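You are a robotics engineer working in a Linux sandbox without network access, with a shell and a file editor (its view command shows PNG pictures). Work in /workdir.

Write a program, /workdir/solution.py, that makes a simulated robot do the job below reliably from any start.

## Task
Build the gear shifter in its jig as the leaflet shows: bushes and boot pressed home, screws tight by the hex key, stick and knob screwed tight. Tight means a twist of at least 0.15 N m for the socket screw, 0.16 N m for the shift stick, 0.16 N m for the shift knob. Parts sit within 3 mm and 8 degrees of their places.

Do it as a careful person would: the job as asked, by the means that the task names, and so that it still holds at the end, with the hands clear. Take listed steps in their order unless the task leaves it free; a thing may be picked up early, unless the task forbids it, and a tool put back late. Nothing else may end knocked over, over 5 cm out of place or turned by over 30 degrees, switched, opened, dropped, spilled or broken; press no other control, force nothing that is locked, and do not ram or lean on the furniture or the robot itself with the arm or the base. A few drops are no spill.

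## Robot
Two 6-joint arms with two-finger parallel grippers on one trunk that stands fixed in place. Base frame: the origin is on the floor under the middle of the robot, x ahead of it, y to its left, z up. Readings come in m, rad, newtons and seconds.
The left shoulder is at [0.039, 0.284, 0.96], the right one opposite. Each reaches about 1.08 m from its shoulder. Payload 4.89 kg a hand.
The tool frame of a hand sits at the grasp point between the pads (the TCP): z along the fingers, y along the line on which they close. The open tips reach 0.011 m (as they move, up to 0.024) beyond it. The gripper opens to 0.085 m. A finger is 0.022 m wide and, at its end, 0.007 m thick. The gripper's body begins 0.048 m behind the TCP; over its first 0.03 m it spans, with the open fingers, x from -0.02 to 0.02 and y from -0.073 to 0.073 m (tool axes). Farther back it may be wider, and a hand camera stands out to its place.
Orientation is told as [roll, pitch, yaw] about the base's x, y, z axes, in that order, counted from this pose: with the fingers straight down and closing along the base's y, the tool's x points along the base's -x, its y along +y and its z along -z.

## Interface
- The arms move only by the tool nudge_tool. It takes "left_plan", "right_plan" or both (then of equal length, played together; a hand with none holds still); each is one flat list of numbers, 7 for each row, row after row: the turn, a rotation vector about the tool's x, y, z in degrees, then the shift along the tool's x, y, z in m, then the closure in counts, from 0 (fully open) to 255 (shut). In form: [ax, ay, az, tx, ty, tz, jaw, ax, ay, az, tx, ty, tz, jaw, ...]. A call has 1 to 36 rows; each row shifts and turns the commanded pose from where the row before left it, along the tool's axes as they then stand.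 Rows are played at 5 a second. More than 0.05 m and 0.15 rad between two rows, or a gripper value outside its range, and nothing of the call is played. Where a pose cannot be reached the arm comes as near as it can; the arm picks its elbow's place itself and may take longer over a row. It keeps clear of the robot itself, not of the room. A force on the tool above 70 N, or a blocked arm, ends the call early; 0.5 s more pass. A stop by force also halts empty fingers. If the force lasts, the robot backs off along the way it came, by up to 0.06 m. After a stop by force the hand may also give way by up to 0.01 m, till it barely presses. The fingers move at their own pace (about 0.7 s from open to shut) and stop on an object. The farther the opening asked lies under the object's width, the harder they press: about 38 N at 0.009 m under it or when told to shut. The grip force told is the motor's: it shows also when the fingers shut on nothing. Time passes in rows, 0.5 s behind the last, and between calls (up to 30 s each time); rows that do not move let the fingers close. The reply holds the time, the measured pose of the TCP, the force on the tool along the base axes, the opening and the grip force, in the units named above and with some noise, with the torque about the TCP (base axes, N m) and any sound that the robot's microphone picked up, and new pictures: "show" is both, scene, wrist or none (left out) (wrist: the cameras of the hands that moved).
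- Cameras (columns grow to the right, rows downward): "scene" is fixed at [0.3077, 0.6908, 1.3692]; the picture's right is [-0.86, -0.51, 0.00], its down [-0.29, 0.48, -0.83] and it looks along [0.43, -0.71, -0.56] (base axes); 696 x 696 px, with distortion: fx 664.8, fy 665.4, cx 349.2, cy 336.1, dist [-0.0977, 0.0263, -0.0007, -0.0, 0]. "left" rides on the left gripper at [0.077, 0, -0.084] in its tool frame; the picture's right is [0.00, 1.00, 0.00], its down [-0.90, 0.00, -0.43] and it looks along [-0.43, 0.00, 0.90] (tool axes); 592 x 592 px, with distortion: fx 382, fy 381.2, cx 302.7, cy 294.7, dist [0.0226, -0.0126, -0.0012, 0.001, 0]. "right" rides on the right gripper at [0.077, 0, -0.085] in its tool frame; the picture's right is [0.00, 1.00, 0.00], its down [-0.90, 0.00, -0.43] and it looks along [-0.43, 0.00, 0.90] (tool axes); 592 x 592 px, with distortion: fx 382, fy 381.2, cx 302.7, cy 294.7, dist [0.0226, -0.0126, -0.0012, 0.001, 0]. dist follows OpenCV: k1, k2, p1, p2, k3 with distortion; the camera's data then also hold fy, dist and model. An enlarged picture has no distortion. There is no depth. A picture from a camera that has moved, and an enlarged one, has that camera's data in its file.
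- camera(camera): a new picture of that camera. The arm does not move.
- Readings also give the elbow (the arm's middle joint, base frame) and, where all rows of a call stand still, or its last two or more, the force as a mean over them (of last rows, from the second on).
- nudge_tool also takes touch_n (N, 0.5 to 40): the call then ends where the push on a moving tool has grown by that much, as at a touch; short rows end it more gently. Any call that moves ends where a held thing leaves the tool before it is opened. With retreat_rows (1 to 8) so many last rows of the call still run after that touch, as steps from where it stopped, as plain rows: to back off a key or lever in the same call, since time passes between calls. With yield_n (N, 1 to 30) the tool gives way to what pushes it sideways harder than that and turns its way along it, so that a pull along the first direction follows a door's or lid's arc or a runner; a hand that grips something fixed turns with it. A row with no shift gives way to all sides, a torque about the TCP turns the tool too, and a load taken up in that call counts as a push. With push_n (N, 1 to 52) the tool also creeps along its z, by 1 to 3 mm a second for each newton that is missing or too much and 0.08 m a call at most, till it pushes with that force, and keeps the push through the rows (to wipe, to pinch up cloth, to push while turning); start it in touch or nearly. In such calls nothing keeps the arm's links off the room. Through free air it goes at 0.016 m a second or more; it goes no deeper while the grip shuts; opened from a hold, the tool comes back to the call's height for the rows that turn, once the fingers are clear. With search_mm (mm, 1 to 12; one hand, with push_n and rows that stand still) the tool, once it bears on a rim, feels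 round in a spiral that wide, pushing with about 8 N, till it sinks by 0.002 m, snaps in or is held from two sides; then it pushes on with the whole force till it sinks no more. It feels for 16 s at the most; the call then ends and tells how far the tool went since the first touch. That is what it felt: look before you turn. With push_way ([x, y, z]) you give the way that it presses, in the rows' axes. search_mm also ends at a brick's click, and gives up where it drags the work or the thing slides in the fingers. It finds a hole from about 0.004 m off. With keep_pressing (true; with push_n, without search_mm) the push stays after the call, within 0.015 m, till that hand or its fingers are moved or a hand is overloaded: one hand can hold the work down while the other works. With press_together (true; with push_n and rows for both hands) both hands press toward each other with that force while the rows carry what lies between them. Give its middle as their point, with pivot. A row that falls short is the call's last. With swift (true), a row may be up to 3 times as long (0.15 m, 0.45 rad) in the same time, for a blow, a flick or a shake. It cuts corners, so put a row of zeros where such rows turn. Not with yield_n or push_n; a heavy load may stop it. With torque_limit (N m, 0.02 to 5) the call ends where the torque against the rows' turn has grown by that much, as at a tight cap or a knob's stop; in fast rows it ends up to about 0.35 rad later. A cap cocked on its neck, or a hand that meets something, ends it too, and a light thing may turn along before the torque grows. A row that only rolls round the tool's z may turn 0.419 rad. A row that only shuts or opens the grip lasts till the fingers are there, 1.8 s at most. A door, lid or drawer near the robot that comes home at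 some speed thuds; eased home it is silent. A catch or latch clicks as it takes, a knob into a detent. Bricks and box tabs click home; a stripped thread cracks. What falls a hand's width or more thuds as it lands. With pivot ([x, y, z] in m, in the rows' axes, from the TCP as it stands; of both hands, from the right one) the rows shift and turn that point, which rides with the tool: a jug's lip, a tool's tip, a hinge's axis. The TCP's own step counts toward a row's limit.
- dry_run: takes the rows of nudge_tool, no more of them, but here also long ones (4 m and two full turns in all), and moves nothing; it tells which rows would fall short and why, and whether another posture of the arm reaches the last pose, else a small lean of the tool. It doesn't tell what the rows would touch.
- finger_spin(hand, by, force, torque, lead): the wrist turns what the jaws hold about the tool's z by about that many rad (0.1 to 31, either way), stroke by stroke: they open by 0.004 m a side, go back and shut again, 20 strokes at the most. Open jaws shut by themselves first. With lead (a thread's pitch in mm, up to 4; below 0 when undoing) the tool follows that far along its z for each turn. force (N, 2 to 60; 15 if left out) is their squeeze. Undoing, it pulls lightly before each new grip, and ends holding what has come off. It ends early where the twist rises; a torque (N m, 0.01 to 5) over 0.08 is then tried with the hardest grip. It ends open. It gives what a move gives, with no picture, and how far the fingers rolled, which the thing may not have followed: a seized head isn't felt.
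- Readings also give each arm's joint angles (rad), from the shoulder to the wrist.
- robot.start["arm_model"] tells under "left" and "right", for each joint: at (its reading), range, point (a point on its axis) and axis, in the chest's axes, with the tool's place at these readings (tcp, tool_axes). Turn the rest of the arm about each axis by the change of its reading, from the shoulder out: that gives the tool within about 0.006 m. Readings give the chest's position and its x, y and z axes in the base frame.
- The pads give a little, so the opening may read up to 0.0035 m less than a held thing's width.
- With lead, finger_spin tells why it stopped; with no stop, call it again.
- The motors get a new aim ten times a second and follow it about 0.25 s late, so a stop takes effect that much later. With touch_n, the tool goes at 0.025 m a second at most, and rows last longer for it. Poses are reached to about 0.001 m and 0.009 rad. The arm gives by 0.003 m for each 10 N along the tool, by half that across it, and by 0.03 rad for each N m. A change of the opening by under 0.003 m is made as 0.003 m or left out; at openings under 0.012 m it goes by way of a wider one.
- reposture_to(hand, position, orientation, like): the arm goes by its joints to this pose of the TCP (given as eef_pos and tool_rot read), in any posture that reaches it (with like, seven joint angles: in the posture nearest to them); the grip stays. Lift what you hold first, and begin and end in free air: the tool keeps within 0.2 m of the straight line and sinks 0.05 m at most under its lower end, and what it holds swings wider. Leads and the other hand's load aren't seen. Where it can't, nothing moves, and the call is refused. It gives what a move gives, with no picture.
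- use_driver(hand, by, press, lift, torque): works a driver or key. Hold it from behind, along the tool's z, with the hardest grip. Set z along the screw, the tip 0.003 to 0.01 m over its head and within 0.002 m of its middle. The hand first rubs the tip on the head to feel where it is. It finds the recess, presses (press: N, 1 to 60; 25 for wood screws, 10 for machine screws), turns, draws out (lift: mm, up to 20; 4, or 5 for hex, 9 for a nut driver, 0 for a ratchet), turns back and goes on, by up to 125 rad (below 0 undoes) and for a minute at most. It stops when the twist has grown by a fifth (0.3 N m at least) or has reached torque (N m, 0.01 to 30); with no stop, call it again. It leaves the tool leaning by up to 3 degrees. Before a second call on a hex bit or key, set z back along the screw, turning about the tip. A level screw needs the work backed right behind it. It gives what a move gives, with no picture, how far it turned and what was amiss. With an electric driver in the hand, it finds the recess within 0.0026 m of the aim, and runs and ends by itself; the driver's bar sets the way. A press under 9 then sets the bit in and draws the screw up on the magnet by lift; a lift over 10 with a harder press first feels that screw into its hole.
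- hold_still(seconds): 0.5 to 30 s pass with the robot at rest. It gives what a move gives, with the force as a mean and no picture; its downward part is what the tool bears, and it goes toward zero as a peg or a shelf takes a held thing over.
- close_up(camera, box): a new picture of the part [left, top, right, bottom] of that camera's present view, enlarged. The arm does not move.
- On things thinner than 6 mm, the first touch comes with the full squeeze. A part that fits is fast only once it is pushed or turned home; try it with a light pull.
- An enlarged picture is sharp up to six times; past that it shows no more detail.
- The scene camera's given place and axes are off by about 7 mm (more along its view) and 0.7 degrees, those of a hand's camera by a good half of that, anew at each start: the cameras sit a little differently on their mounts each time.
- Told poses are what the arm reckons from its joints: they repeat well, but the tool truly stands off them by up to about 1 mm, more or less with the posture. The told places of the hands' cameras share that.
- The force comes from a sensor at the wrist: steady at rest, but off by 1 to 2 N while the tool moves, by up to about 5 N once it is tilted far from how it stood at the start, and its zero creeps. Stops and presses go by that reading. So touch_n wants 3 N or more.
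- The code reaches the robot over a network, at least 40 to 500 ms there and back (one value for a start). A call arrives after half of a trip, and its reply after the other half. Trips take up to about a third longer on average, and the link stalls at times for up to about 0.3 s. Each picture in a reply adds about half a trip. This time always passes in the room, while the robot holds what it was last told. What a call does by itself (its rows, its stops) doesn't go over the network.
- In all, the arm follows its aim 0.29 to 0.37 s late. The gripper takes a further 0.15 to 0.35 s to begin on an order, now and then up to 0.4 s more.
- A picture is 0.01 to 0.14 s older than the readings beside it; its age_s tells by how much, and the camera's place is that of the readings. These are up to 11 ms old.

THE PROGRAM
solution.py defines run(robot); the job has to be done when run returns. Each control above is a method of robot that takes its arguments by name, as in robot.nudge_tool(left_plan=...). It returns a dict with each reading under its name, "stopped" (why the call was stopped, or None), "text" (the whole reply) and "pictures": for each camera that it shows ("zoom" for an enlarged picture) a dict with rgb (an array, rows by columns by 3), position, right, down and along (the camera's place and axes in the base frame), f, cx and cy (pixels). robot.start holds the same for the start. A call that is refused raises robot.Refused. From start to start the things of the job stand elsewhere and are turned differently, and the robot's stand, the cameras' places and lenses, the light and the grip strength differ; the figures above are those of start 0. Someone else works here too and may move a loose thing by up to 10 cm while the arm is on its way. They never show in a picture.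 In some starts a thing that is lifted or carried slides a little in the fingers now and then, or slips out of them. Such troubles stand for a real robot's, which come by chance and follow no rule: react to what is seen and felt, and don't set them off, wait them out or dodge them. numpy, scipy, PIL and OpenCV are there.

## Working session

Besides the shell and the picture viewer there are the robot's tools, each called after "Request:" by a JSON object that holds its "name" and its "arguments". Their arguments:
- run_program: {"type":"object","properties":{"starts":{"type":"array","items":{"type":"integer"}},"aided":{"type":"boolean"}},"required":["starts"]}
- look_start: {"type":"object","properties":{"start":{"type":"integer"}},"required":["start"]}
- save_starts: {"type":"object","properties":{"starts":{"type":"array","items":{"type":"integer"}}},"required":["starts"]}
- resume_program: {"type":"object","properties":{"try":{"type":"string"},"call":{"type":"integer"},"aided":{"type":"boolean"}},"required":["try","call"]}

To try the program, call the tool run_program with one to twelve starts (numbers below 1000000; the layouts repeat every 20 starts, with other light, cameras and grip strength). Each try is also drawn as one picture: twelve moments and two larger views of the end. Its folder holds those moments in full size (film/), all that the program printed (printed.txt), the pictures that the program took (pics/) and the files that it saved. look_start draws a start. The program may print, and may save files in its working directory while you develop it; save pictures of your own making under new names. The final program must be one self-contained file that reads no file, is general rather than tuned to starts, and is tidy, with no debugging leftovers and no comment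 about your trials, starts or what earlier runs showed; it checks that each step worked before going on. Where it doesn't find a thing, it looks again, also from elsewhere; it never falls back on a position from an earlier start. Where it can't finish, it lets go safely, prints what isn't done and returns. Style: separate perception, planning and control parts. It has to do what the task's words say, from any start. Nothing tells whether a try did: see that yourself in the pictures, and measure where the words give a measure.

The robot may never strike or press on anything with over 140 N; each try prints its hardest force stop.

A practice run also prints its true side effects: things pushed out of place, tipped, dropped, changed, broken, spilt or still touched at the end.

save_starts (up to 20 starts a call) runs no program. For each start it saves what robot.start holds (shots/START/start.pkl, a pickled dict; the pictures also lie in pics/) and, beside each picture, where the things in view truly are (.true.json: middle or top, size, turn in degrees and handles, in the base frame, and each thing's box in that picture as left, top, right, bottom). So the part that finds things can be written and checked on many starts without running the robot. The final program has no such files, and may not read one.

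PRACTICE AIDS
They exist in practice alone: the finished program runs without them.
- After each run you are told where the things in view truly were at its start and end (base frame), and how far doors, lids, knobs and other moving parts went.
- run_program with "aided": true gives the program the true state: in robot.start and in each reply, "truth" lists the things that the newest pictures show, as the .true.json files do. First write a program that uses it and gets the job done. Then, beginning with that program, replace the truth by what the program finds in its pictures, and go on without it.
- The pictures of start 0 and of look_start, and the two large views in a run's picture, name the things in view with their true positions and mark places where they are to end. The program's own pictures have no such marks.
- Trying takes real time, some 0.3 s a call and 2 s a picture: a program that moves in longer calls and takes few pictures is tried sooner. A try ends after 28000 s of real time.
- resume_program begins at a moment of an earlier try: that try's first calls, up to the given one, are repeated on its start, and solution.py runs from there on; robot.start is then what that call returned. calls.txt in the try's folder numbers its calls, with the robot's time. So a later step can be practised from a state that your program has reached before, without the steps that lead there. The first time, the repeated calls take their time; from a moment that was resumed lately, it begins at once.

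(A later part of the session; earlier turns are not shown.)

```bash
cd /workdir && wc -l src/*.py dev.py && cat lg.sh && ls runs | tail -20
```

```text
    96 src/10_geometry.py
   365 src/20_shapes.py
   561 src/30_perception.py
   432 src/40_planning.py
   236 src/50_control.py
   699 src/60_job.py
    91 dev.py
  2480 total
#!/bin/sh
# lg.sh run [from-pattern] : compact log
awk -v p="$2" 'p==""||$0~p{f=1} f' runs/$1/log.txt | sed -e 's/joints allow a turn about the tool.s z of: \[[^]]*\]//' -e 's/the force on the tool changed by as much as was asked.*/TOUCH/' -e 's/ (right hand)//;s/ (left hand)//' -e 's/  */ /g' -e 's/\[ /[/g' -e "s/'push_way': \[[^]]*\]/way/" | cut -c1-${W:-230}
014_start13
014_start18
014_start3
014_start7
015_start7
016_start7
017_start7
018_start7
019_start7
020_start21
020_start22
020_start23
020_start24
020_start26
020_start30
020_start32
020_start33
020_start34
020_start35
020_start38
```

```bash
cd /workdir && cat src/10_geometry.py src/20_shapes.py
```

```text
"""Builds the gear shifter in its jig, step by step as the leaflet shows.

The file has five parts: geometry, the shapes of the things, perception, planning, control,
and at the end the job that ties them together. Lengths are in m, except in the tables of
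shapes, which are in mm. A pose is a 4 x 4 matrix; a thing's origin is the middle of its foot.
"""
import copy
import functools
import itertools
from typing import NamedTuple

import cv2
import numpy as np
from scipy.optimize import least_squares
from scipy.spatial import ConvexHull
from scipy.spatial.transform import Rotation

cv2.setNumThreads(1)

# ======================================================================================
# Geometry
# ======================================================================================

MM = 0.001
DEG = np.pi / 180
UP = np.array([0.0, 0.0, 1.0])
FINGERS_DOWN = np.diag([-1.0, 1.0, -1.0])


class Trouble(Exception):
    """A step that could not be done."""


def make_pose(place=(0, 0, 0), axes=None):
    pose = np.eye(4)
    pose[:3, 3] = place
    if axes is not None:
        pose[:3, :3] = axes
    return pose


def turn(vector):
    return Rotation.from_rotvec(vector).as_matrix()


def turn_vector(axes):
    return Rotation.from_matrix(axes).as_rotvec()


def upright(place, yaw=0.0):
    c, s = np.cos(yaw), np.sin(yaw)
    return make_pose(place, [[c, -s, 0], [s, c, 0], [0, 0, 1]])


def inverse(pose):
    return make_pose(-pose[:3, :3].T @ pose[:3, 3], pose[:3, :3].T)


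def apply(pose, points):
    return np.asarray(points) @ pose[:3, :3].T + pose[:3, 3]


def shifted(pose, shift):
    return make_pose(pose[:3, 3] + shift, pose[:3, :3])


def turned_about(pose, point, vector):
    axes = turn(vector)
    return make_pose(point + axes @ (pose[:3, 3] - point), axes @ pose[:3, :3])


def unit(vector):
    return vector / np.maximum(np.linalg.norm(vector, axis=-1, keepdims=True), 1e-12)


def wrap(angle, period=2 * np.pi):
    return (angle + period / 2) % period - period / 2


def yaw_of(pose):
    return np.arctan2(pose[1, 0], pose[0, 0])


def tilt_of(pose):
    return np.arccos(np.clip(pose[2, 2], -1, 1))


def tool_pose(place, angles):
    """The pose for a TCP place and the robot's roll, pitch and yaw."""
    return make_pose(place, Rotation.from_euler("xyz", angles).as_matrix() @ FINGERS_DOWN)


def tool_angles(pose):
    return Rotation.from_matrix(pose[:3, :3] @ FINGERS_DOWN).as_euler("xyz")


# ======================================================================================
# The shapes of the things
# ======================================================================================


class Solid:
    """A convex piece of a thing: it hides what lies behind it and stands in the hand's way."""

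    def __init__(self, corners):
        self.corners = np.asarray(corners, float) * MM
        self.planes = np.unique(ConvexHull(self.corners).equations.round(7), axis=0)
        self.middle = (self.corners.min(0) + self.corners.max(0)) / 2
        self.radius = np.linalg.norm(self.corners - self.middle, axis=1).max()

    def hides(self, points, eye, growth):
        sight = eye - points
        along = np.clip(((self.middle - points) * sight).sum(1) / (sight * sight).sum(1), 0, 1)
        near = np.linalg.norm(points + along[:, None] * sight - self.middle, axis=1) < self.radius + growth
        if near.any():
            gap = growth - points[near] @ self.planes[:, :3].T - self.planes[:, 3]
            rate = sight[near] @ self.planes[:, :3].T
            crossing = gap / np.where(np.abs(rate) < 1e-12, 1e-12, rate)
            enters = np.where(rate <= -1e-12, crossing, 0).max(1)
            leaves = np.where(rate > -1e-12, crossing, 1).min(1)
            near[near] = enters < leaves
        return near


def ring_points(radius, z, count, x=0.0, y=0.0):
    angle = (np.arange(count) + 0.5) * 2 * np.pi / count
    return np.stack([x + radius * np.cos(angle), y + radius * np.sin(angle), np.full(count, float(z))], 1)


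def box_corners(xs, ys, zs):
    return np.array([(x, y, z) for x in xs for y in ys for z in zs], float)


class Shape:
    """The edges that a camera sees of a thing, and the solids that it fills. Built in mm."""

    SPACING = 1.6

    def __init__(self, paint, period=0, tilts=()):
        """period: the turn in degrees after which it looks the same again; 0 for a round thing.

        tilts: the turns in degrees about its x axis at which it comes to rest when it falls over.
        """
        self.paint, self.period, self.tilts = paint, period * DEG, tilts
        self.solids, self.cones, self.pebbles = [], [], []
        self.edges = np.zeros((0, 7))

    def add_edges(self, points, tangents, sunk):
        """Each row: a point, its edge's direction, and how deep it lies in a hole."""
        rows = np.column_stack([points * MM, tangents, np.full(len(points), sunk * MM)])
        self.edges = np.vstack([self.edges, rows])
        return self

    def circle(self, radius, z, x=0.0, y=0.0, sunk=0.0):
        count = int(np.clip(2 * np.pi * radius / self.SPACING, 14, 44))
        return self.add_edges(ring_points(radius, z, count, x, y), np.cross(UP, ring_points(1, 0, count)), sunk)

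    def line(self, start, end, sunk=0.0):
        start, way = np.array(start, float), np.subtract(end, start)
        count = int(np.clip(np.linalg.norm(way) / self.SPACING, 6, 20))
        share = (np.arange(count)[:, None] + 0.5) / count
        return self.add_edges(start + share * way, np.tile(unit(way), (count, 1)), sunk)

    def rectangle(self, half_x, half_y, z, corner, x=0.0, y=0.0, sunk=0.0):
        for side in (-1, 1):
            self.line((x - half_x + corner, y + side * half_y, z), (x + half_x - corner, y + side * half_y, z), sunk)
            self.line((x + side * half_x, y - half_y + corner, z), (x + side * half_x, y + half_y - corner, z), sunk)
        return self

    def hexagon(self, flats, z, sunk=0.0):
        corners = ring_points(flats / np.sqrt(3), z, 6)
        for start, end in zip(corners, np.roll(corners, 1, axis=0)):
            self.line(start, end, sunk)
        return self

    def hex_bar(self, flats, length):
        corners = ring_points(flats / np.sqrt(3), 0, 6)
        self.solids.append(Solid(np.vstack([corners, corners + length * UP])))
        for corner in corners:
            self.line(corner + UP, corner + 25 * UP).line(corner + 25 * UP, corner + length * UP)
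        return self.hexagon(flats, 0)

    def hole(self, radius, z, x=0.0, y=0.0, chamfer=1.0):
        self.circle(radius + chamfer, z, x, y)
        return self.circle(radius, z - chamfer, x, y, sunk=chamfer) if chamfer else self

    def slab(self, half_x, half_y, low, high, corner, x=0.0, y=0.0, chamfer=0.0, foot=True):
        arcs = ring_points(corner, 0, 12)
        plan = arcs + np.sign(arcs) * [half_x - corner, half_y - corner, 0] + [x, y, 0]
        self.solids.append(Solid(np.vstack([plan + low * UP, plan + high * UP])))
        self.rectangle(half_x, half_y, high - chamfer, corner, x, y)
        if chamfer:
            self.rectangle(half_x - chamfer, half_y - chamfer, high, corner, x, y)
        return self.rectangle(half_x, half_y, low, corner, x, y) if foot else self

    def lathe(self, *profile, foot=True):
        """A round body from its outline of (radius, height), going up."""
        for radius, z in profile[0 if foot else 1:]:
            self.circle(radius, z)
        for (r0, z0), (r1, z1) in zip(profile, profile[1:]):
            if z1 - z0 > 2:
                self.cones.append(np.array([r0, z0, r1, z1]) * MM)
            if z1 > z0:
                self.solids.append(Solid(np.vstack([ring_points(r0, z0, 16), ring_points(r1, z1, 16)])))
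        return self

    def pebble(self, radius, z, core=(0, 0, 0)):
        """A ball, or with a core a box with rounded edges."""
        self.pebbles.append((radius * MM, z * MM * UP, np.array(core) * MM))
        skin = np.vstack([ring_points(np.cos(a), np.sin(a), 12) for a in np.linspace(-1.3, 1.3, 6)])
        self.solids.append(Solid(skin * radius + np.sign(skin) * core + z * UP))
        return self

    def six_holes(self, z, screw_radius, chamfer=1.0):
        for x, y in PIN_PLACES:
            self.hole(4.2, z, x, y, chamfer)
        for x, y in SCREW_PLACES:
            self.hole(screw_radius, z, x, y, chamfer)
        return self

    def corners(self):
        return np.vstack([solid.corners for solid in self.solids])

    def middle(self):
        return (self.corners.min(0) + self.corners.max(0)) / 2

    def height(self):
        return self.corners[:, 2].max()

    def spread(self):
        return np.linalg.norm((self.corners - self.middle)[:, :2], axis=1).max()

    def holds(self, points, growth):
        """Whether any of the points lies in it, when it is grown by so much."""
        return any((points @ solid.planes[:, :3].T + solid.planes[:, 3]).max(1).min() < growth for solid in self.solids)

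    def resting(self, axes):
        """The pose with these axes in which it touches a plane, with its middle over the origin."""
        foot = -axes @ self.middle
        foot[2] = -(self.corners @ axes.T)[:, 2].min()
        return make_pose(foot, axes)

    @property
    def rests(self):
        """The poses in which it can rest on a plane; the first is upright."""
        return [self.resting(turn([tilt * DEG, 0, 0])) for tilt in (0, *self.tilts)]

    def outline(self, eye):
        """The fixed edges and the silhouettes as they are from the eye, in the thing's axes."""
        rows = [self.edges]
        for r0, z0, r1, z1 in self.cones:
            cosine = (r0 + (eye[2] - z0) * (r1 - r0) / (z1 - z0)) / max(np.hypot(eye[0], eye[1]), 1e-9)
            share = np.linspace(0.1, 0.9, int(np.clip((z1 - z0) / (self.SPACING * MM), 3, 20)))[:, None]
            for side in (-1, 1) if abs(cosine) < 1 else ():
                angle = np.arctan2(eye[1], eye[0]) + side * np.arccos(cosine)
                out = np.array([np.cos(angle), np.sin(angle), 0])
                way = out * (r1 - r0) + UP * (z1 - z0)
                rows.append(np.hstack([out * r0 + UP * z0 + share * way, 0 * share + unit(way), 0 * share]))
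        for radius, middle, core in self.pebbles:
            sight = unit(eye - middle)
            across = unit(np.cross(sight, [1, 0.01, 0.02]))
            out = ring_points(1, 0, 40)[:, :2] @ [across, np.cross(sight, across)]
            centres = middle + np.sign(out) * core
            sights = eye - centres
            sine = radius / np.linalg.norm(sights, axis=1, keepdims=True)
            sights = unit(sights)
            out = unit(out - sights * (out * sights).sum(1, keepdims=True))
            rim = centres + radius * (out * np.sqrt(1 - sine ** 2) + sights * sine)
            rows.append(np.hstack([rim, np.cross(out, sights), 0 * sine]))
            share = np.linspace(0.05, 0.95, 20)[:, None]
            for start, way in zip(rim, np.roll(rim, -1, axis=0) - rim):
                if np.linalg.norm(way) > 20 * MM:
                    rows.append(np.hstack([start + share * way, 0 * share + unit(way), 0 * share]))
        return np.vstack(rows)


PIN_PLACES = ((-32, 0), (32, 0))
SCREW_PLACES = ((-32, -17), (32, 17), (-32, 17), (32, -17))
BUSH_PLACES = ((-66, 0), (66, 0))
BENCH_HEIGHT = 0.74
JIG_HEIGHT = 41.5 * MM    # from the bench to the top of the base, which is the jig's origin
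KEY_HANDLE_HEIGHT = 132 * MM

# What stands in the holder, and where its foot is in the holder's axes.
HOLDER_STOCK = (
    ("pin", (-137.5, 4, -30)), ("pin", (-102.5, 4, -30)), ("bush", (-127.5, -48, -11)), ("bush", (-77.5, -48, -11)),
    ("screw", (-52.5, 0, -30)), ("screw", (-17.5, 0, -30)), ("screw", (17.5, 0, -30)), ("screw", (52.5, 0, -30)),
    ("ring", (12.5, -48, 8)), ("stick", (-72.5, 60, 0)), ("knob", (-12.5, 58, 0)), ("key", (45.5, 60, -30)),
)
HOLDER_BORES = {"pin": 4.3, "screw": 4.3, "key": 3.9}


def jig_shape():
    shape = Shape("steel blue", 180).slab(122, 66, -42, -34, 8, foot=False)
    shape.solids += [Solid(box_corners((-55, 55), (-50, 50), (-34, -26))),
                     Solid(box_corners((-96, 96), (-22, 22), (-34, -26)))]
    shape.slab(85, 40, -34, -22, 14, chamfer=1, foot=False).slab(42, 28, -22, 0, 7, chamfer=0.8, foot=False)
    shape.six_holes(0, 4.1).hole(18.2, 0).rectangle(6.35, 3.85, -5, 0.5, sunk=5)
    for x, y in BUSH_PLACES:
        shape.hole(9.1, -22, x, y)
    for x, y, z in box_corners((-110, 110), (-54, 54), (-28.5,)):
        shape.circle(2, z, x, y)
    return shape


def lever_shape():
    return tang_shape().pebble(13, 30).lathe((7, 41), (7, 88.2), (6.3, 89), (4.8, 89), (4.8, 99.2), (3, 101), foot=False)


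def tang_shape():
    shape = Shape("metal", 180, tilts=(96,)).slab(6, 3.5, 0, 19, 0.3)
    for x, y, _ in box_corners((-6, 6), (-3.5, 3.5), (0,)):
        shape.line((x, y, 1), (x, y, 18))
    return shape


def holder_shape():
    shape = Shape("wood", 360).slab(120, 82, -34, 0, 8, x=-42.5, y=6).rectangle(6.5, 4, 0, 0.5, x=-130.5, y=60)
    for kind, (x, y, _) in HOLDER_STOCK:
        if kind in HOLDER_BORES:
            shape.circle(HOLDER_BORES[kind], 0, x, y)
    return shape


def leaflet_shape():
    """A sheet that slants back from its foot, which is its y axis."""
    shape = Shape("white", 360)
    shape.solids.append(Solid([(x, y, z) for y in (-212, 212) for x, z in ((-4, 0), (146, 262), (170, 0))]))
    return shape


SHAPES = {
    "jig": jig_shape(),
    "holder": holder_shape(),
    "pin": Shape("metal", tilts=(90,)).lathe((3, 0), (4, 1.3), (4, 44.7), (3, 46)),
    "bush": Shape("yellow", tilts=(68, 180)).lathe((8, 0), (9, 1.5), (9, 11), (13, 11), (13, 20.2), (12.2, 21))
                                            .circle(4, 0).circle(4, 21),
    "cup": Shape("white", tilts=(90, 180)).lathe((18, 0), (18, 15)).circle(7.4, 0).circle(13.85, 15),
    "lever": lever_shape(),
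    "tang": tang_shape(),
    "cap": Shape("blue", tilts=(90, 180)).lathe((18, 0), (18, 14.2), (17.2, 15)).circle(13.85, 0).circle(7.5, 15),
    "ring": Shape("brass").lathe((17, 0), (17, 5.3), (16.3, 6)).hole(7.5, 6, chamfer=0.7),
    "collar": Shape("red", 180, tilts=(90,)).slab(42, 28, 0, 31, 7, chamfer=0.8).six_holes(31, 4.4).hole(18.5, 31),
    "plate": Shape("metal", 180, tilts=(180,)).slab(42, 28, 0, 8, 7, chamfer=0.8).six_holes(8, 4.4).six_holes(0, 4.4, 0)
                                              .lathe((15, 8), (15, 12.8), (13.8, 14)).circle(7.5, 0).circle(10, 14),
    "screw": Shape("black", tilts=(86,)).lathe((3, 0), (3.9, 1), (3.9, 45), (6.5, 45), (6.5, 52.4), (5.9, 53)),
    "boot": Shape("black", tilts=(180,)).lathe((21, 0), (21, 9), (17, 12.5), (18.5, 15), (12.5, 17.5), (14.5, 21), (10.5, 25))
                                        .circle(15, 0).circle(7.6, 25),
    "stick": Shape("black", tilts=(94,)).lathe((13, 0), (13, 20), (9, 28), (9, 72), (4.8, 72), (4.8, 83), (4, 84)),
    "knob": Shape("white").pebble(24, 22),
    "key": Shape("orange", 180, tilts=(88,)).hex_bar(6, 121).pebble(7, 132, core=(35, 2, 4)),
    "bore": Shape("black").lathe((3.9, 0), (3.9, 30)),
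    "leaflet": leaflet_shape(),
    "wall": Shape("white").slab(100, 700, 0, 220, 1, x=100),
    "clutter": Shape("white").slab(350, 650, 0, 103, 1),
}

LOOSE_KINDS = ("collar", "cap", "cup", "boot", "plate", "lever")


class Thing:
    """A thing at a pose. What stands in it or on it (its riders) moves with it."""

    def __init__(self, kind, pose):
        self.kind, self.shape = kind, SHAPES[kind]
        self.local, self.carrier, self.riders = pose, None, []

    @property
    def pose(self):
        return self.local if self.carrier is None else self.carrier.pose @ self.local

    @pose.setter
    def pose(self, pose):
        self.local = pose if self.carrier is None else inverse(self.carrier.pose) @ pose

    @property
    def middle(self):
        return apply(self.pose, self.shape.middle)

    @property
    def top(self):
        return apply(self.pose, self.shape.height * UP)

    def ride_on(self, carrier):
        pose = self.pose
        if self.carrier is not None:
            self.carrier.riders.remove(self)
        self.carrier = carrier
        if carrier is not None:
            carrier.riders.append(self)
        self.pose = pose

    def family(self):
        return [self] + self.riders


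def stocked_holder(pose):
    holder = Thing("holder", pose)
    for kind, place in HOLDER_STOCK:
        Thing(kind, pose @ upright(np.array(place) * MM)).ride_on(holder)
    return holder


# The gripper, in its tool frame.
CAMERA_MOUNT = make_pose((0.077, 0, -0.0843), turn([0, -25.45 * DEG, 0]) @ turn([0, 0, 90 * DEG]))
FULL_OPENING = 85.1 * MM
PAD_HALF_WIDTH = 11 * MM


def fingertip(opening):
    """How far the fingertips reach beyond the TCP; they swing forward as they close."""
    return np.sqrt(57.5 ** 2 - (opening / MM / 2 - 5.6) ** 2) * MM - 33 * MM


@functools.lru_cache(maxsize=64)
def gripper_blocks(opening_mm):
    """The gripper as blocks of eight corners each, in mm; the first four are the fingers."""
    inner, tip = opening_mm / 2, fingertip(opening_mm * MM) / MM

    def prism(half_x, *plan):
        return np.array([(x, y, z) for x in (-half_x, half_x) for y, z in plan], float)

    elbow = -72 - opening_mm / 4
    fingers = [prism(11, (inner, tip - 38), (inner, tip), (inner + 7.5, tip - 38), (inner + 7.5, tip)),
               prism(11, (inner + 7, tip - 40), (inner + 7, tip - 7), (inner + 14.5, tip - 40), (inner + 14.5, tip - 7))]
    links = [prism(14, (inner + 2, tip - 56), (inner + 2, tip - 38), (inner + 33, tip - 62), (inner + 33, tip - 47)),
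             prism(13, (52, elbow - 6), (inner + 18, tip - 52), (72, elbow - 4), (inner + 33, tip - 50)),
             prism(20, (7, -86), (inner + 2, tip - 44), (20, -90), (inner + 18, tip - 50))]
    body = [prism(17, (-42, -90), (-20, -49), (42, -90), (20, -49)),
            box_corners((-36, 36), (-36, 36), (-200, -96)), box_corners((-58, 58), (-58, 58), (-290, -195)),
            box_corners((-56, -30), (-18, 18), (-128, -82)), box_corners((62, 100), (-16, 16), (-122, -82))]
    return [block * (1, side, 1) for block in fingers + links for side in (-1, 1)] + body


@functools.lru_cache(maxsize=64)
def gripper_solids(opening_mm):
    """The parts of the gripper that its own camera may have in view."""
    return [Solid(block) for block in gripper_blocks(opening_mm)[:11]]


@functools.lru_cache(maxsize=64)
def gripper_skin(opening_mm):
    """Points all over the gripper, the closer together the nearer they are to the tips."""
    points = []
    for number, block in enumerate(gripper_blocks(opening_mm)):
        spacing = 5 if number < 4 else 10 if block[:, 2].max() > -90 else 30
        grid = block.reshape(2, 2, 2, 3)
        skin = np.ones((1, 1, 1), bool)
        for axis in range(3):
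            count = int(np.linalg.norm(np.diff(grid, axis=axis), axis=-1).max() / spacing) + 2
            share = np.linspace(0, 1, count).reshape([-1 if a == axis else 1 for a in range(4)])
            grid = np.take(grid, [0], axis) * (1 - share) + np.take(grid, [1], axis) * share
            skin = skin & (share[..., 0] > 0) & (share[..., 0] < 1)
        points.append(grid[~skin])
    return np.vstack(points) * MM
```

```bash
cd /workdir && sed -n 1,330p src/30_perception.py
```

```text
# ======================================================================================
# Perception
# ======================================================================================


SHAPE_ERROR = 0.12 * MM
WORK_AREA = ((0.55, -0.54), (1.2, 0.6))
RESTING_SLACK = (3, 3, 0.3, 0.05, 0.05, 4)
STOCK_SLACK = (1, 1, 0.3, 0.5, 0.5, 3)
LOOSE_SLACK = (6, 6, 6, 6, 6, 6)

# A paint against the bench's grey: log(red / green), log(blue / green), log(green); then how far each may be off.
PAINTS = {
    "white": ((0, 0, 0.42), (0.15, 0.15, 0.2)), "black": ((0, 0, -1.5), (0.25, 0.25, 0.45)),
    "metal": ((0, 0, 0), (0.15, 0.15, 0.7)), "red": ((1.1, -0.08, -1), (0.35, 0.3, 0.6)),
    "blue": ((-0.65, 0.75, -0.5), (0.35, 0.2, 0.5)), "steel blue": ((-0.5, 0.33, -0.55), (0.22, 0.16, 0.5)),
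    "yellow": ((0.07, -1.6, 0.3), (0.15, 0.5, 0.4)), "brass": ((0.14, -0.8, -0.05), (0.13, 0.25, 0.5)),
    "wood": ((0.43, -0.68, -0.25), (0.14, 0.25, 0.5)), "orange": ((0.72, -1.3, -0.1), (0.2, 0.5, 0.5)),
}


class Optics:
    """What is learnt of a hand's camera: how it sits on its mount, how it shows the bench, and where that begins."""

    def __init__(self):
        self.correction, self.grey, self.near_edge = np.eye(4), None, WORK_AREA[0][0]


class View:
    """A picture of a hand's camera without its distortion, and the camera's pose."""

    def __init__(self, picture, optics, opening=FULL_OPENING):
        left, _, right = np.linalg.svd(np.column_stack([picture[key] for key in ("right", "down", "along")]))
        self.told = make_pose(picture["position"], left @ right)
        self.optics, self.fingers = optics, gripper_solids(round(opening / MM))
        self.f, self.centre = float(picture["f"]), np.array([picture["cx"], picture["cy"]], float)
        self.rgb = np.ascontiguousarray(picture["rgb"], np.uint8)
        if picture.get("dist") is not None:
            lens = np.array([[self.f, 0, self.centre[0]], [0, self.f, self.centre[1]], [0, 0, 1]])
            real = lens.copy()
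            real[1, 1] = picture.get("fy", self.f)
            maps = cv2.initUndistortRectifyMap(real, np.array(picture["dist"], float), None, lens,
                                               self.rgb.shape[1::-1], cv2.CV_32FC1)
            self.rgb = cv2.remap(self.rgb, *maps, cv2.INTER_CUBIC, borderMode=cv2.BORDER_REPLICATE)
        self.size = np.array(self.rgb.shape[1::-1])
        self.fields, self.focus = {}, np.ones((1, 1), np.float32)

    @property
    def camera(self):
        return self.told @ self.optics.correction

    @property
    def tool(self):
        return self.told @ inverse(CAMERA_MOUNT)

    def project(self, points, camera=None):
        local = apply(inverse(self.camera if camera is None else camera), points)
        return self.centre + self.f * local[..., :2] / np.maximum(local[..., 2:], 1e-3)

    def rays(self, pixels):
        flat = (np.asarray(pixels, float) - self.centre) / self.f
        return np.concatenate([flat, np.ones_like(flat[..., :1])], -1) @ self.camera[:3, :3].T

    def on_plane(self, pixels, z):
        rays, eye = self.rays(pixels), self.camera[:3, 3]
        return eye + rays * (z - eye[2]) / np.minimum(rays[..., 2:], -1e-3)

    def pixel_size(self, point):
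        return apply(inverse(self.camera), point)[..., 2] / self.f

    def shows(self, pixels, border=3):
        return ((pixels >= border) & (pixels < self.size - border)).all(-1)

    def tones(self):
        """The picture with its dark parts opened up, scaled so that its grain is about 1."""
        tones = cv2.GaussianBlur(np.sqrt(self.rgb.astype(np.float32) + 8), (0, 0), 0.8)
        grain = np.median(np.linalg.norm(tones[::3, 1::3] - tones[::3, :-1:3], axis=2))
        return tones / np.float32(np.clip(grain, 0.03, 0.2))

    def edge_field(self, shrink):
        """Where there are edges and which way they run, as complex numbers of doubled angle."""
        if shrink not in self.fields:
            tones = cv2.resize(self.tones, None, fx=1 / shrink, fy=1 / shrink, interpolation=cv2.INTER_AREA)
            slope = (cv2.Sobel(tones, -1, 1, 0) + 1j * cv2.Sobel(tones, -1, 0, 1)) / 8
            field = (slope * slope).sum(2)
            field *= cv2.resize(self.focus, field.shape[::-1]) / (np.abs(field) + 9 * shrink)
            self.fields[shrink] = (cv2.GaussianBlur(field.real, (0, 0), 0.7)
                                   + 1j * cv2.GaussianBlur(field.imag, (0, 0), 0.7)).astype(np.complex64)
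        return self.fields[shrink]

    def cover(self, pose, solids, mask=None):
        """A mask of the pixels that these solids cover."""
        mask = np.zeros(self.rgb.shape[:2], np.uint8) if mask is None else mask
        for solid in solids:
            pixels = np.clip(self.project(apply(pose, solid.corners)), -4000, 4000)
            cv2.fillConvexPoly(mask, cv2.convexHull(pixels.round().astype(np.int32)), 1)
        return mask

    def spots(self):
        """Where on the bench each pixel lies."""
        return self.on_plane(np.stack(np.meshgrid(*map(np.arange, self.size)), -1), BENCH_HEIGHT)[..., :2].astype(np.float32)

    @property
    def on_bench(self):
        """A mask of the pixels that show the work area and not the fingers."""
        inside = ((self.spots > (self.optics.near_edge, WORK_AREA[0][1])) & (self.spots < WORK_AREA[1])).all(2)
        return inside & (widened(self.cover(self.tool, self.fingers), 9) == 0)

    def hues(self):
        """The picture in the terms of PAINTS. The bench is the commonest grey in a camera's first such picture."""
        tones = np.log(cv2.GaussianBlur(self.rgb.astype(np.float32), (0, 0), 0.7) + 4)
        hues = np.dstack([tones[..., 0] - tones[..., 1], tones[..., 2] - tones[..., 1], tones[..., 1]])
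        greys = hues[self.on_bench & (np.abs(hues[..., :2]) < (0.3, 0.45)).all(2) & (self.rgb[..., 1] > 70)]
        if self.optics.grey is None:
            self.optics.grey = np.median(greys if len(greys) else hues.reshape(-1, 3), axis=0)
        wide = self.f < 0.75 * self.size[0] and len(greys) > 0.4 * self.size.prod()
        return hues - (np.median(greys, axis=0) if wide else self.optics.grey)

    def painted(self, paint):
        """For each pixel, how much it looks like this paint, from 0 to 1."""
        if paint not in self.fields:
            hue, leeway = np.float32(PAINTS[paint])
            self.fields[paint] = np.exp(-0.25 * (np.square(np.square((self.hues - hue) / leeway))).sum(2))
        return self.fields[paint]

    def focused(self, paint, free):
        """This view with its edges weakened, but for those beside free pixels of this paint."""
        beside = widened(np.minimum(2 * self.painted(paint), 1) * free, int(2 + self.f / 400))
        view = copy.copy(self)
        view.fields, view.focus = {}, np.float32(0.3 + 0.7 * beside)
        return view


def widened(mask, pixels):
    return cv2.dilate(mask, cv2.getStructuringElement(cv2.MORPH_ELLIPSE, (2 * pixels + 1,) * 2))


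def screened(points, eye, pose, solids, growth):
    """For each point, whether one of the solids at this pose lies between it and the eye."""
    points, eye = apply(inverse(pose), points), apply(inverse(pose), eye)
    return np.any([solid.hides(points, eye, growth) for solid in solids], axis=0)


def visible_edges(view, things, others=()):
    """The points and directions of the edges of these things that the view should show."""
    eye, points, tangents, probes = view.camera[:3, 3], [], [], []
    for thing in things:
        rows = thing.shape.outline(apply(inverse(thing.pose), eye))
        points.append(apply(thing.pose, rows[:, :3]))
        tangents.append(rows[:, 3:6] @ thing.pose[:3, :3].T)
        probes.append(points[-1] + rows[:, 6:] * thing.pose[:3, 2])
    points, tangents, probes = np.vstack(points), np.vstack(tangents), np.vstack(probes)
    seen = np.flatnonzero(view.shows(view.project(points)))
    for thing in [*things, *(other for other in others if other not in things)]:
        seen = seen[~screened(probes[seen], eye, thing.pose, thing.shape.solids, -0.3 * MM)]
    seen = seen[~screened(probes[seen], eye, view.tool, view.fingers, 1 * MM)]
    return points[seen], tangents[seen]


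def edge_normals(view, points, tangents):
    pixels = view.project(points)
    return pixels, unit(view.project(points + 0.1 * MM * tangents) - pixels)[:, ::-1] * (-1, 1)


def outline_scores(view, thing, reach, others, grain):
    """Slides a thing's outline over the picture. Returns a square map of the scores, and its cells' size in pixels."""
    points, tangents = visible_edges(view, thing.family(), others)
    if len(points) < 20:
        return np.zeros((1, 1)), 1
    every = len(points) // 300 + 1
    pixels, normals = edge_normals(view, points[::every], tangents[::every])
    size = view.pixel_size(thing.middle)
    shrink = int(np.clip(max(grain, reach / 30) / size, 1, 8))
    field, span = view.edge_field(shrink), int(np.clip(reach / size / shrink, 1, 60))
    field = np.pad(field, span + 1)
    total = np.zeros((2 * span + 1, 2 * span + 1), np.complex64)
    weights = ((normals[:, 0] - 1j * normals[:, 1]) ** 2).astype(np.complex64)
    for (u, v), weight in zip(((pixels + 0.5) / shrink + 0.5).round().astype(int), weights):
        total += weight * field[v:v + 2 * span + 1, u:u + 2 * span + 1]
    return total.real / (len(pixels) + 15), shrink


def match_outline(view, thing, reach, others=(), grain=0.0):
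    """The best score of a thing's outline near its place in the picture, and the shift to there in pixels."""
    scores, cell = outline_scores(view, thing, reach, others, grain)
    v, u = np.unravel_index(scores.argmax(), scores.shape)
    return scores[v, u], (np.array([u, v]) - len(scores) // 2) * cell


def search(view, thing, poses, reach, others=(), grain=0.0, level=True):
    """Tries a thing near each of the poses and leaves it at the best. Returns the score.

    With level it slides on its own height, else across the line of sight.
    """
    best_score, best_pose = -1.0, thing.pose
    for pose in poses:
        thing.pose = pose
        score, shift = match_outline(view, thing, reach, others, grain)
        if score > best_score:
            middle = thing.middle
            if level:
                way = view.on_plane(view.project(middle) + shift, middle[2]) - middle
            else:
                way = view.camera[:3, :2] @ shift * view.pixel_size(middle)
            best_score, best_pose = score, shifted(pose, way)
    thing.pose = best_pose
    return best_score


def edges_beside(view, pixels, normals, spread):
    """The picture's edges across each model point: their offsets in pixels, and their strengths from 0 to 1."""
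    steps = np.linspace(-3.5 * spread, 3.5 * spread, int(14 * max(spread, 2)) + 1)

    def tones(offset):
        where = (pixels[:, None] + normals[:, None] * (steps[:, None] + offset)).astype(np.float32)
        return cv2.remap(view.tones, where[..., 0], where[..., 1], cv2.INTER_CUBIC, borderMode=cv2.BORDER_REPLICATE)

    slope = np.linalg.norm(tones(0.5) - tones(-0.5), axis=2)
    before, here, after = slope[:, :-2], slope[:, 1:-1], slope[:, 2:]
    strengths = np.where((here >= before) & (here > after), np.tanh(here / 5) ** 2, 0)
    offsets = steps[1:-1] + (steps[1] - steps[0]) * (after - before) / np.maximum(4 * here - 2 * (after + before), 1e-6)
    best = np.argsort(-strengths, axis=1)[:, :8]
    return np.take_along_axis(offsets, best, 1), np.take_along_axis(strengths, best, 1)


def refine(views, thing, slack, others=(), axes=np.eye(3), spreads=(4, 2.5, 1.5, 1), expected=None, pivot=None):
    """Draws a thing onto the edges in the views. Returns the share of its edges that were found.

    slack tells how far it may be from the expected pose: three shifts in mm and three turns in
    degrees, along the given axes and about its middle or a pivot in its own axes. spreads tell
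    how far, in pixels, each round looks for edges.
    """
    origin = thing.pose if expected is None else expected
    pivot = thing.shape.middle if pivot is None else pivot
    now, pivot = apply(thing.pose, pivot), apply(origin, pivot)
    scale = np.repeat([MM, DEG], 3) * slack

    def placed(x):
        return shifted(turned_about(origin, pivot, axes @ (x * scale)[3:]), axes @ (x * scale)[:3])

    x = np.append(axes.T @ (now - pivot), axes.T @ turn_vector(thing.pose[:3, :3] @ origin[:3, :3].T)) / scale
    support = 0.0
    for spread in spreads:
        findings, nudges = [], [placed(x + 0.01 * step) @ inverse(thing.pose) for step in np.eye(6)]
        for view in views:
            points, tangents = visible_edges(view, thing.family(), others)
            if len(points) >= 8:
                pixels, normals = edge_normals(view, points, tangents)
                slopes = [((view.project(apply(nudge, points)) - pixels) * normals).sum(1) / 0.01 for nudge in nudges]
                doubt = np.maximum(SHAPE_ERROR / view.pixel_size(points), 0.7) ** 2 * max(1.0, len(points) / 80)
                findings.append((*edges_beside(view, pixels, normals, spread), np.transpose(slopes), doubt))
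        if not findings:
            return 0.0
        offsets, strengths, slopes, doubt = map(np.concatenate, zip(*findings))
        change = np.zeros(6)
        for _ in range(12):
            pulls = strengths * np.exp(-0.5 * ((offsets - (slopes @ change)[:, None]) / spread) ** 2)
            shares = pulls / (pulls.sum(1, keepdims=True) + 0.25) / doubt[:, None]
            change = np.linalg.solve(slopes.T @ (slopes * shares.sum(1, keepdims=True)) + np.eye(6),
                                     slopes.T @ (shares * offsets).sum(1) - x)
        x += change
        thing.pose, support = placed(x), pulls.max(1).sum() / (len(pulls) + 10)
    return support


def spun(thing, pose, angles, axis=UP):
    """The pose turned about the thing's middle by each of the angles."""
    return [turned_about(pose, apply(pose, thing.shape.middle), axis * angle) for angle in angles]


def home_in(view, thing, reach, yaw_reach, others=()):
    """Searches a thing that rests somewhere near its pose, from coarse to fine. Returns the score."""
    pixel = view.pixel_size(thing.middle)
    radius = np.linalg.norm(apply(thing.pose, thing.shape.corners)[:, :2] - thing.middle[:2], axis=1).max()
    finest = max(pixel, 0.3 * MM)
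    grain = max(finest, min(max(reach / 20, radius * yaw_reach / 30), 5 * pixel))
    turns = thing.shape.period or 20 * DEG < tilt_of(thing.pose) < 160 * DEG
    while True:
        step = 2 * grain / radius
        count = int(np.ceil(yaw_reach / step)) if turns else 0
        score = search(view, thing, spun(thing, thing.pose, np.arange(-count, count + 1) * step), reach, others, grain)
        if grain <= finest:
            return score
        grain, reach, yaw_reach = max(grain / 2.5, finest), 3 * grain, min(step * 0.75, yaw_reach)


def locate(views, thing, poses, reach, grain):
    """Tries a thing near each of the poses, in all the views at once, and leaves it at the best. Returns the score."""
    steps = np.linspace(-reach, reach, 2 * min(12, int(np.ceil(reach / grain))) + 1)
    ways = np.stack(np.meshgrid(steps, steps, steps), -1).reshape(-1, 3)
    best_score, best_pose = -1.0, thing.pose
    for pose in poses:
        thing.pose, totals = pose, -0.03 * (ways[:, 2] / reach) ** 2
        for view in views:
            scores, cell = outline_scores(view, thing, 1.3 * reach, (), grain)
            cells = (view.project(thing.middle + ways) - view.project(thing.middle)) / cell + len(scores) // 2
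            u, v = np.clip(cells.round().astype(int), 0, len(scores) - 1).T
            totals = totals + scores[v, u] / len(views)
        if totals.max() > best_score:
            best_score, best_pose = totals.max(), shifted(pose, ways[totals.argmax()])
    thing.pose = best_pose
    return best_score


def fit_fallen(views, thing, reach, coarse=False):
    """Searches a thing that may rest at any slant, about one axis after the other. Returns the score."""
    shape = thing.shape
    radius = np.linalg.norm(shape.corners - shape.middle, axis=1).max()
    grain, spans = np.clip(radius / 18, 1.2 * MM, 2.4 * MM), np.array([0 if coarse else 180, 36, 36]) * DEG
    for _ in range(2 if coarse else 3):
        step = 2 * grain / radius
        for number, span in enumerate(spans):
            across = unit(np.cross(UP, thing.pose[:3, 2 if abs(thing.pose[2, 2]) < 0.7 else 0]))
            axis = (UP, across, np.cross(UP, across))[number]
            count = int(np.ceil(span / step)) if shape.period or abs(axis @ thing.pose[:3, 2]) < 0.95 else 0
            score = locate(views, thing, spun(thing, thing.pose, np.arange(-count, count + 1) * step, axis), reach, grain)
            reach = max(reach / 1.5, 4 * grain)
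        grain, spans = grain / 1.8, np.full(3, 1.5 * step)
    return score


def fit_resting(views, thing, others):
    """Finds where and how a thing rests, from near views and its rough place. Returns how sure that is, from 0 to 1."""
    middle, paint, fits = thing.middle, thing.shape.paint, []
    known = [other for other in others if other is not thing]
    focused = [view.focused(paint, foreign(view, known, paint)) for view in views]
    for rest in thing.shape.rests:
```

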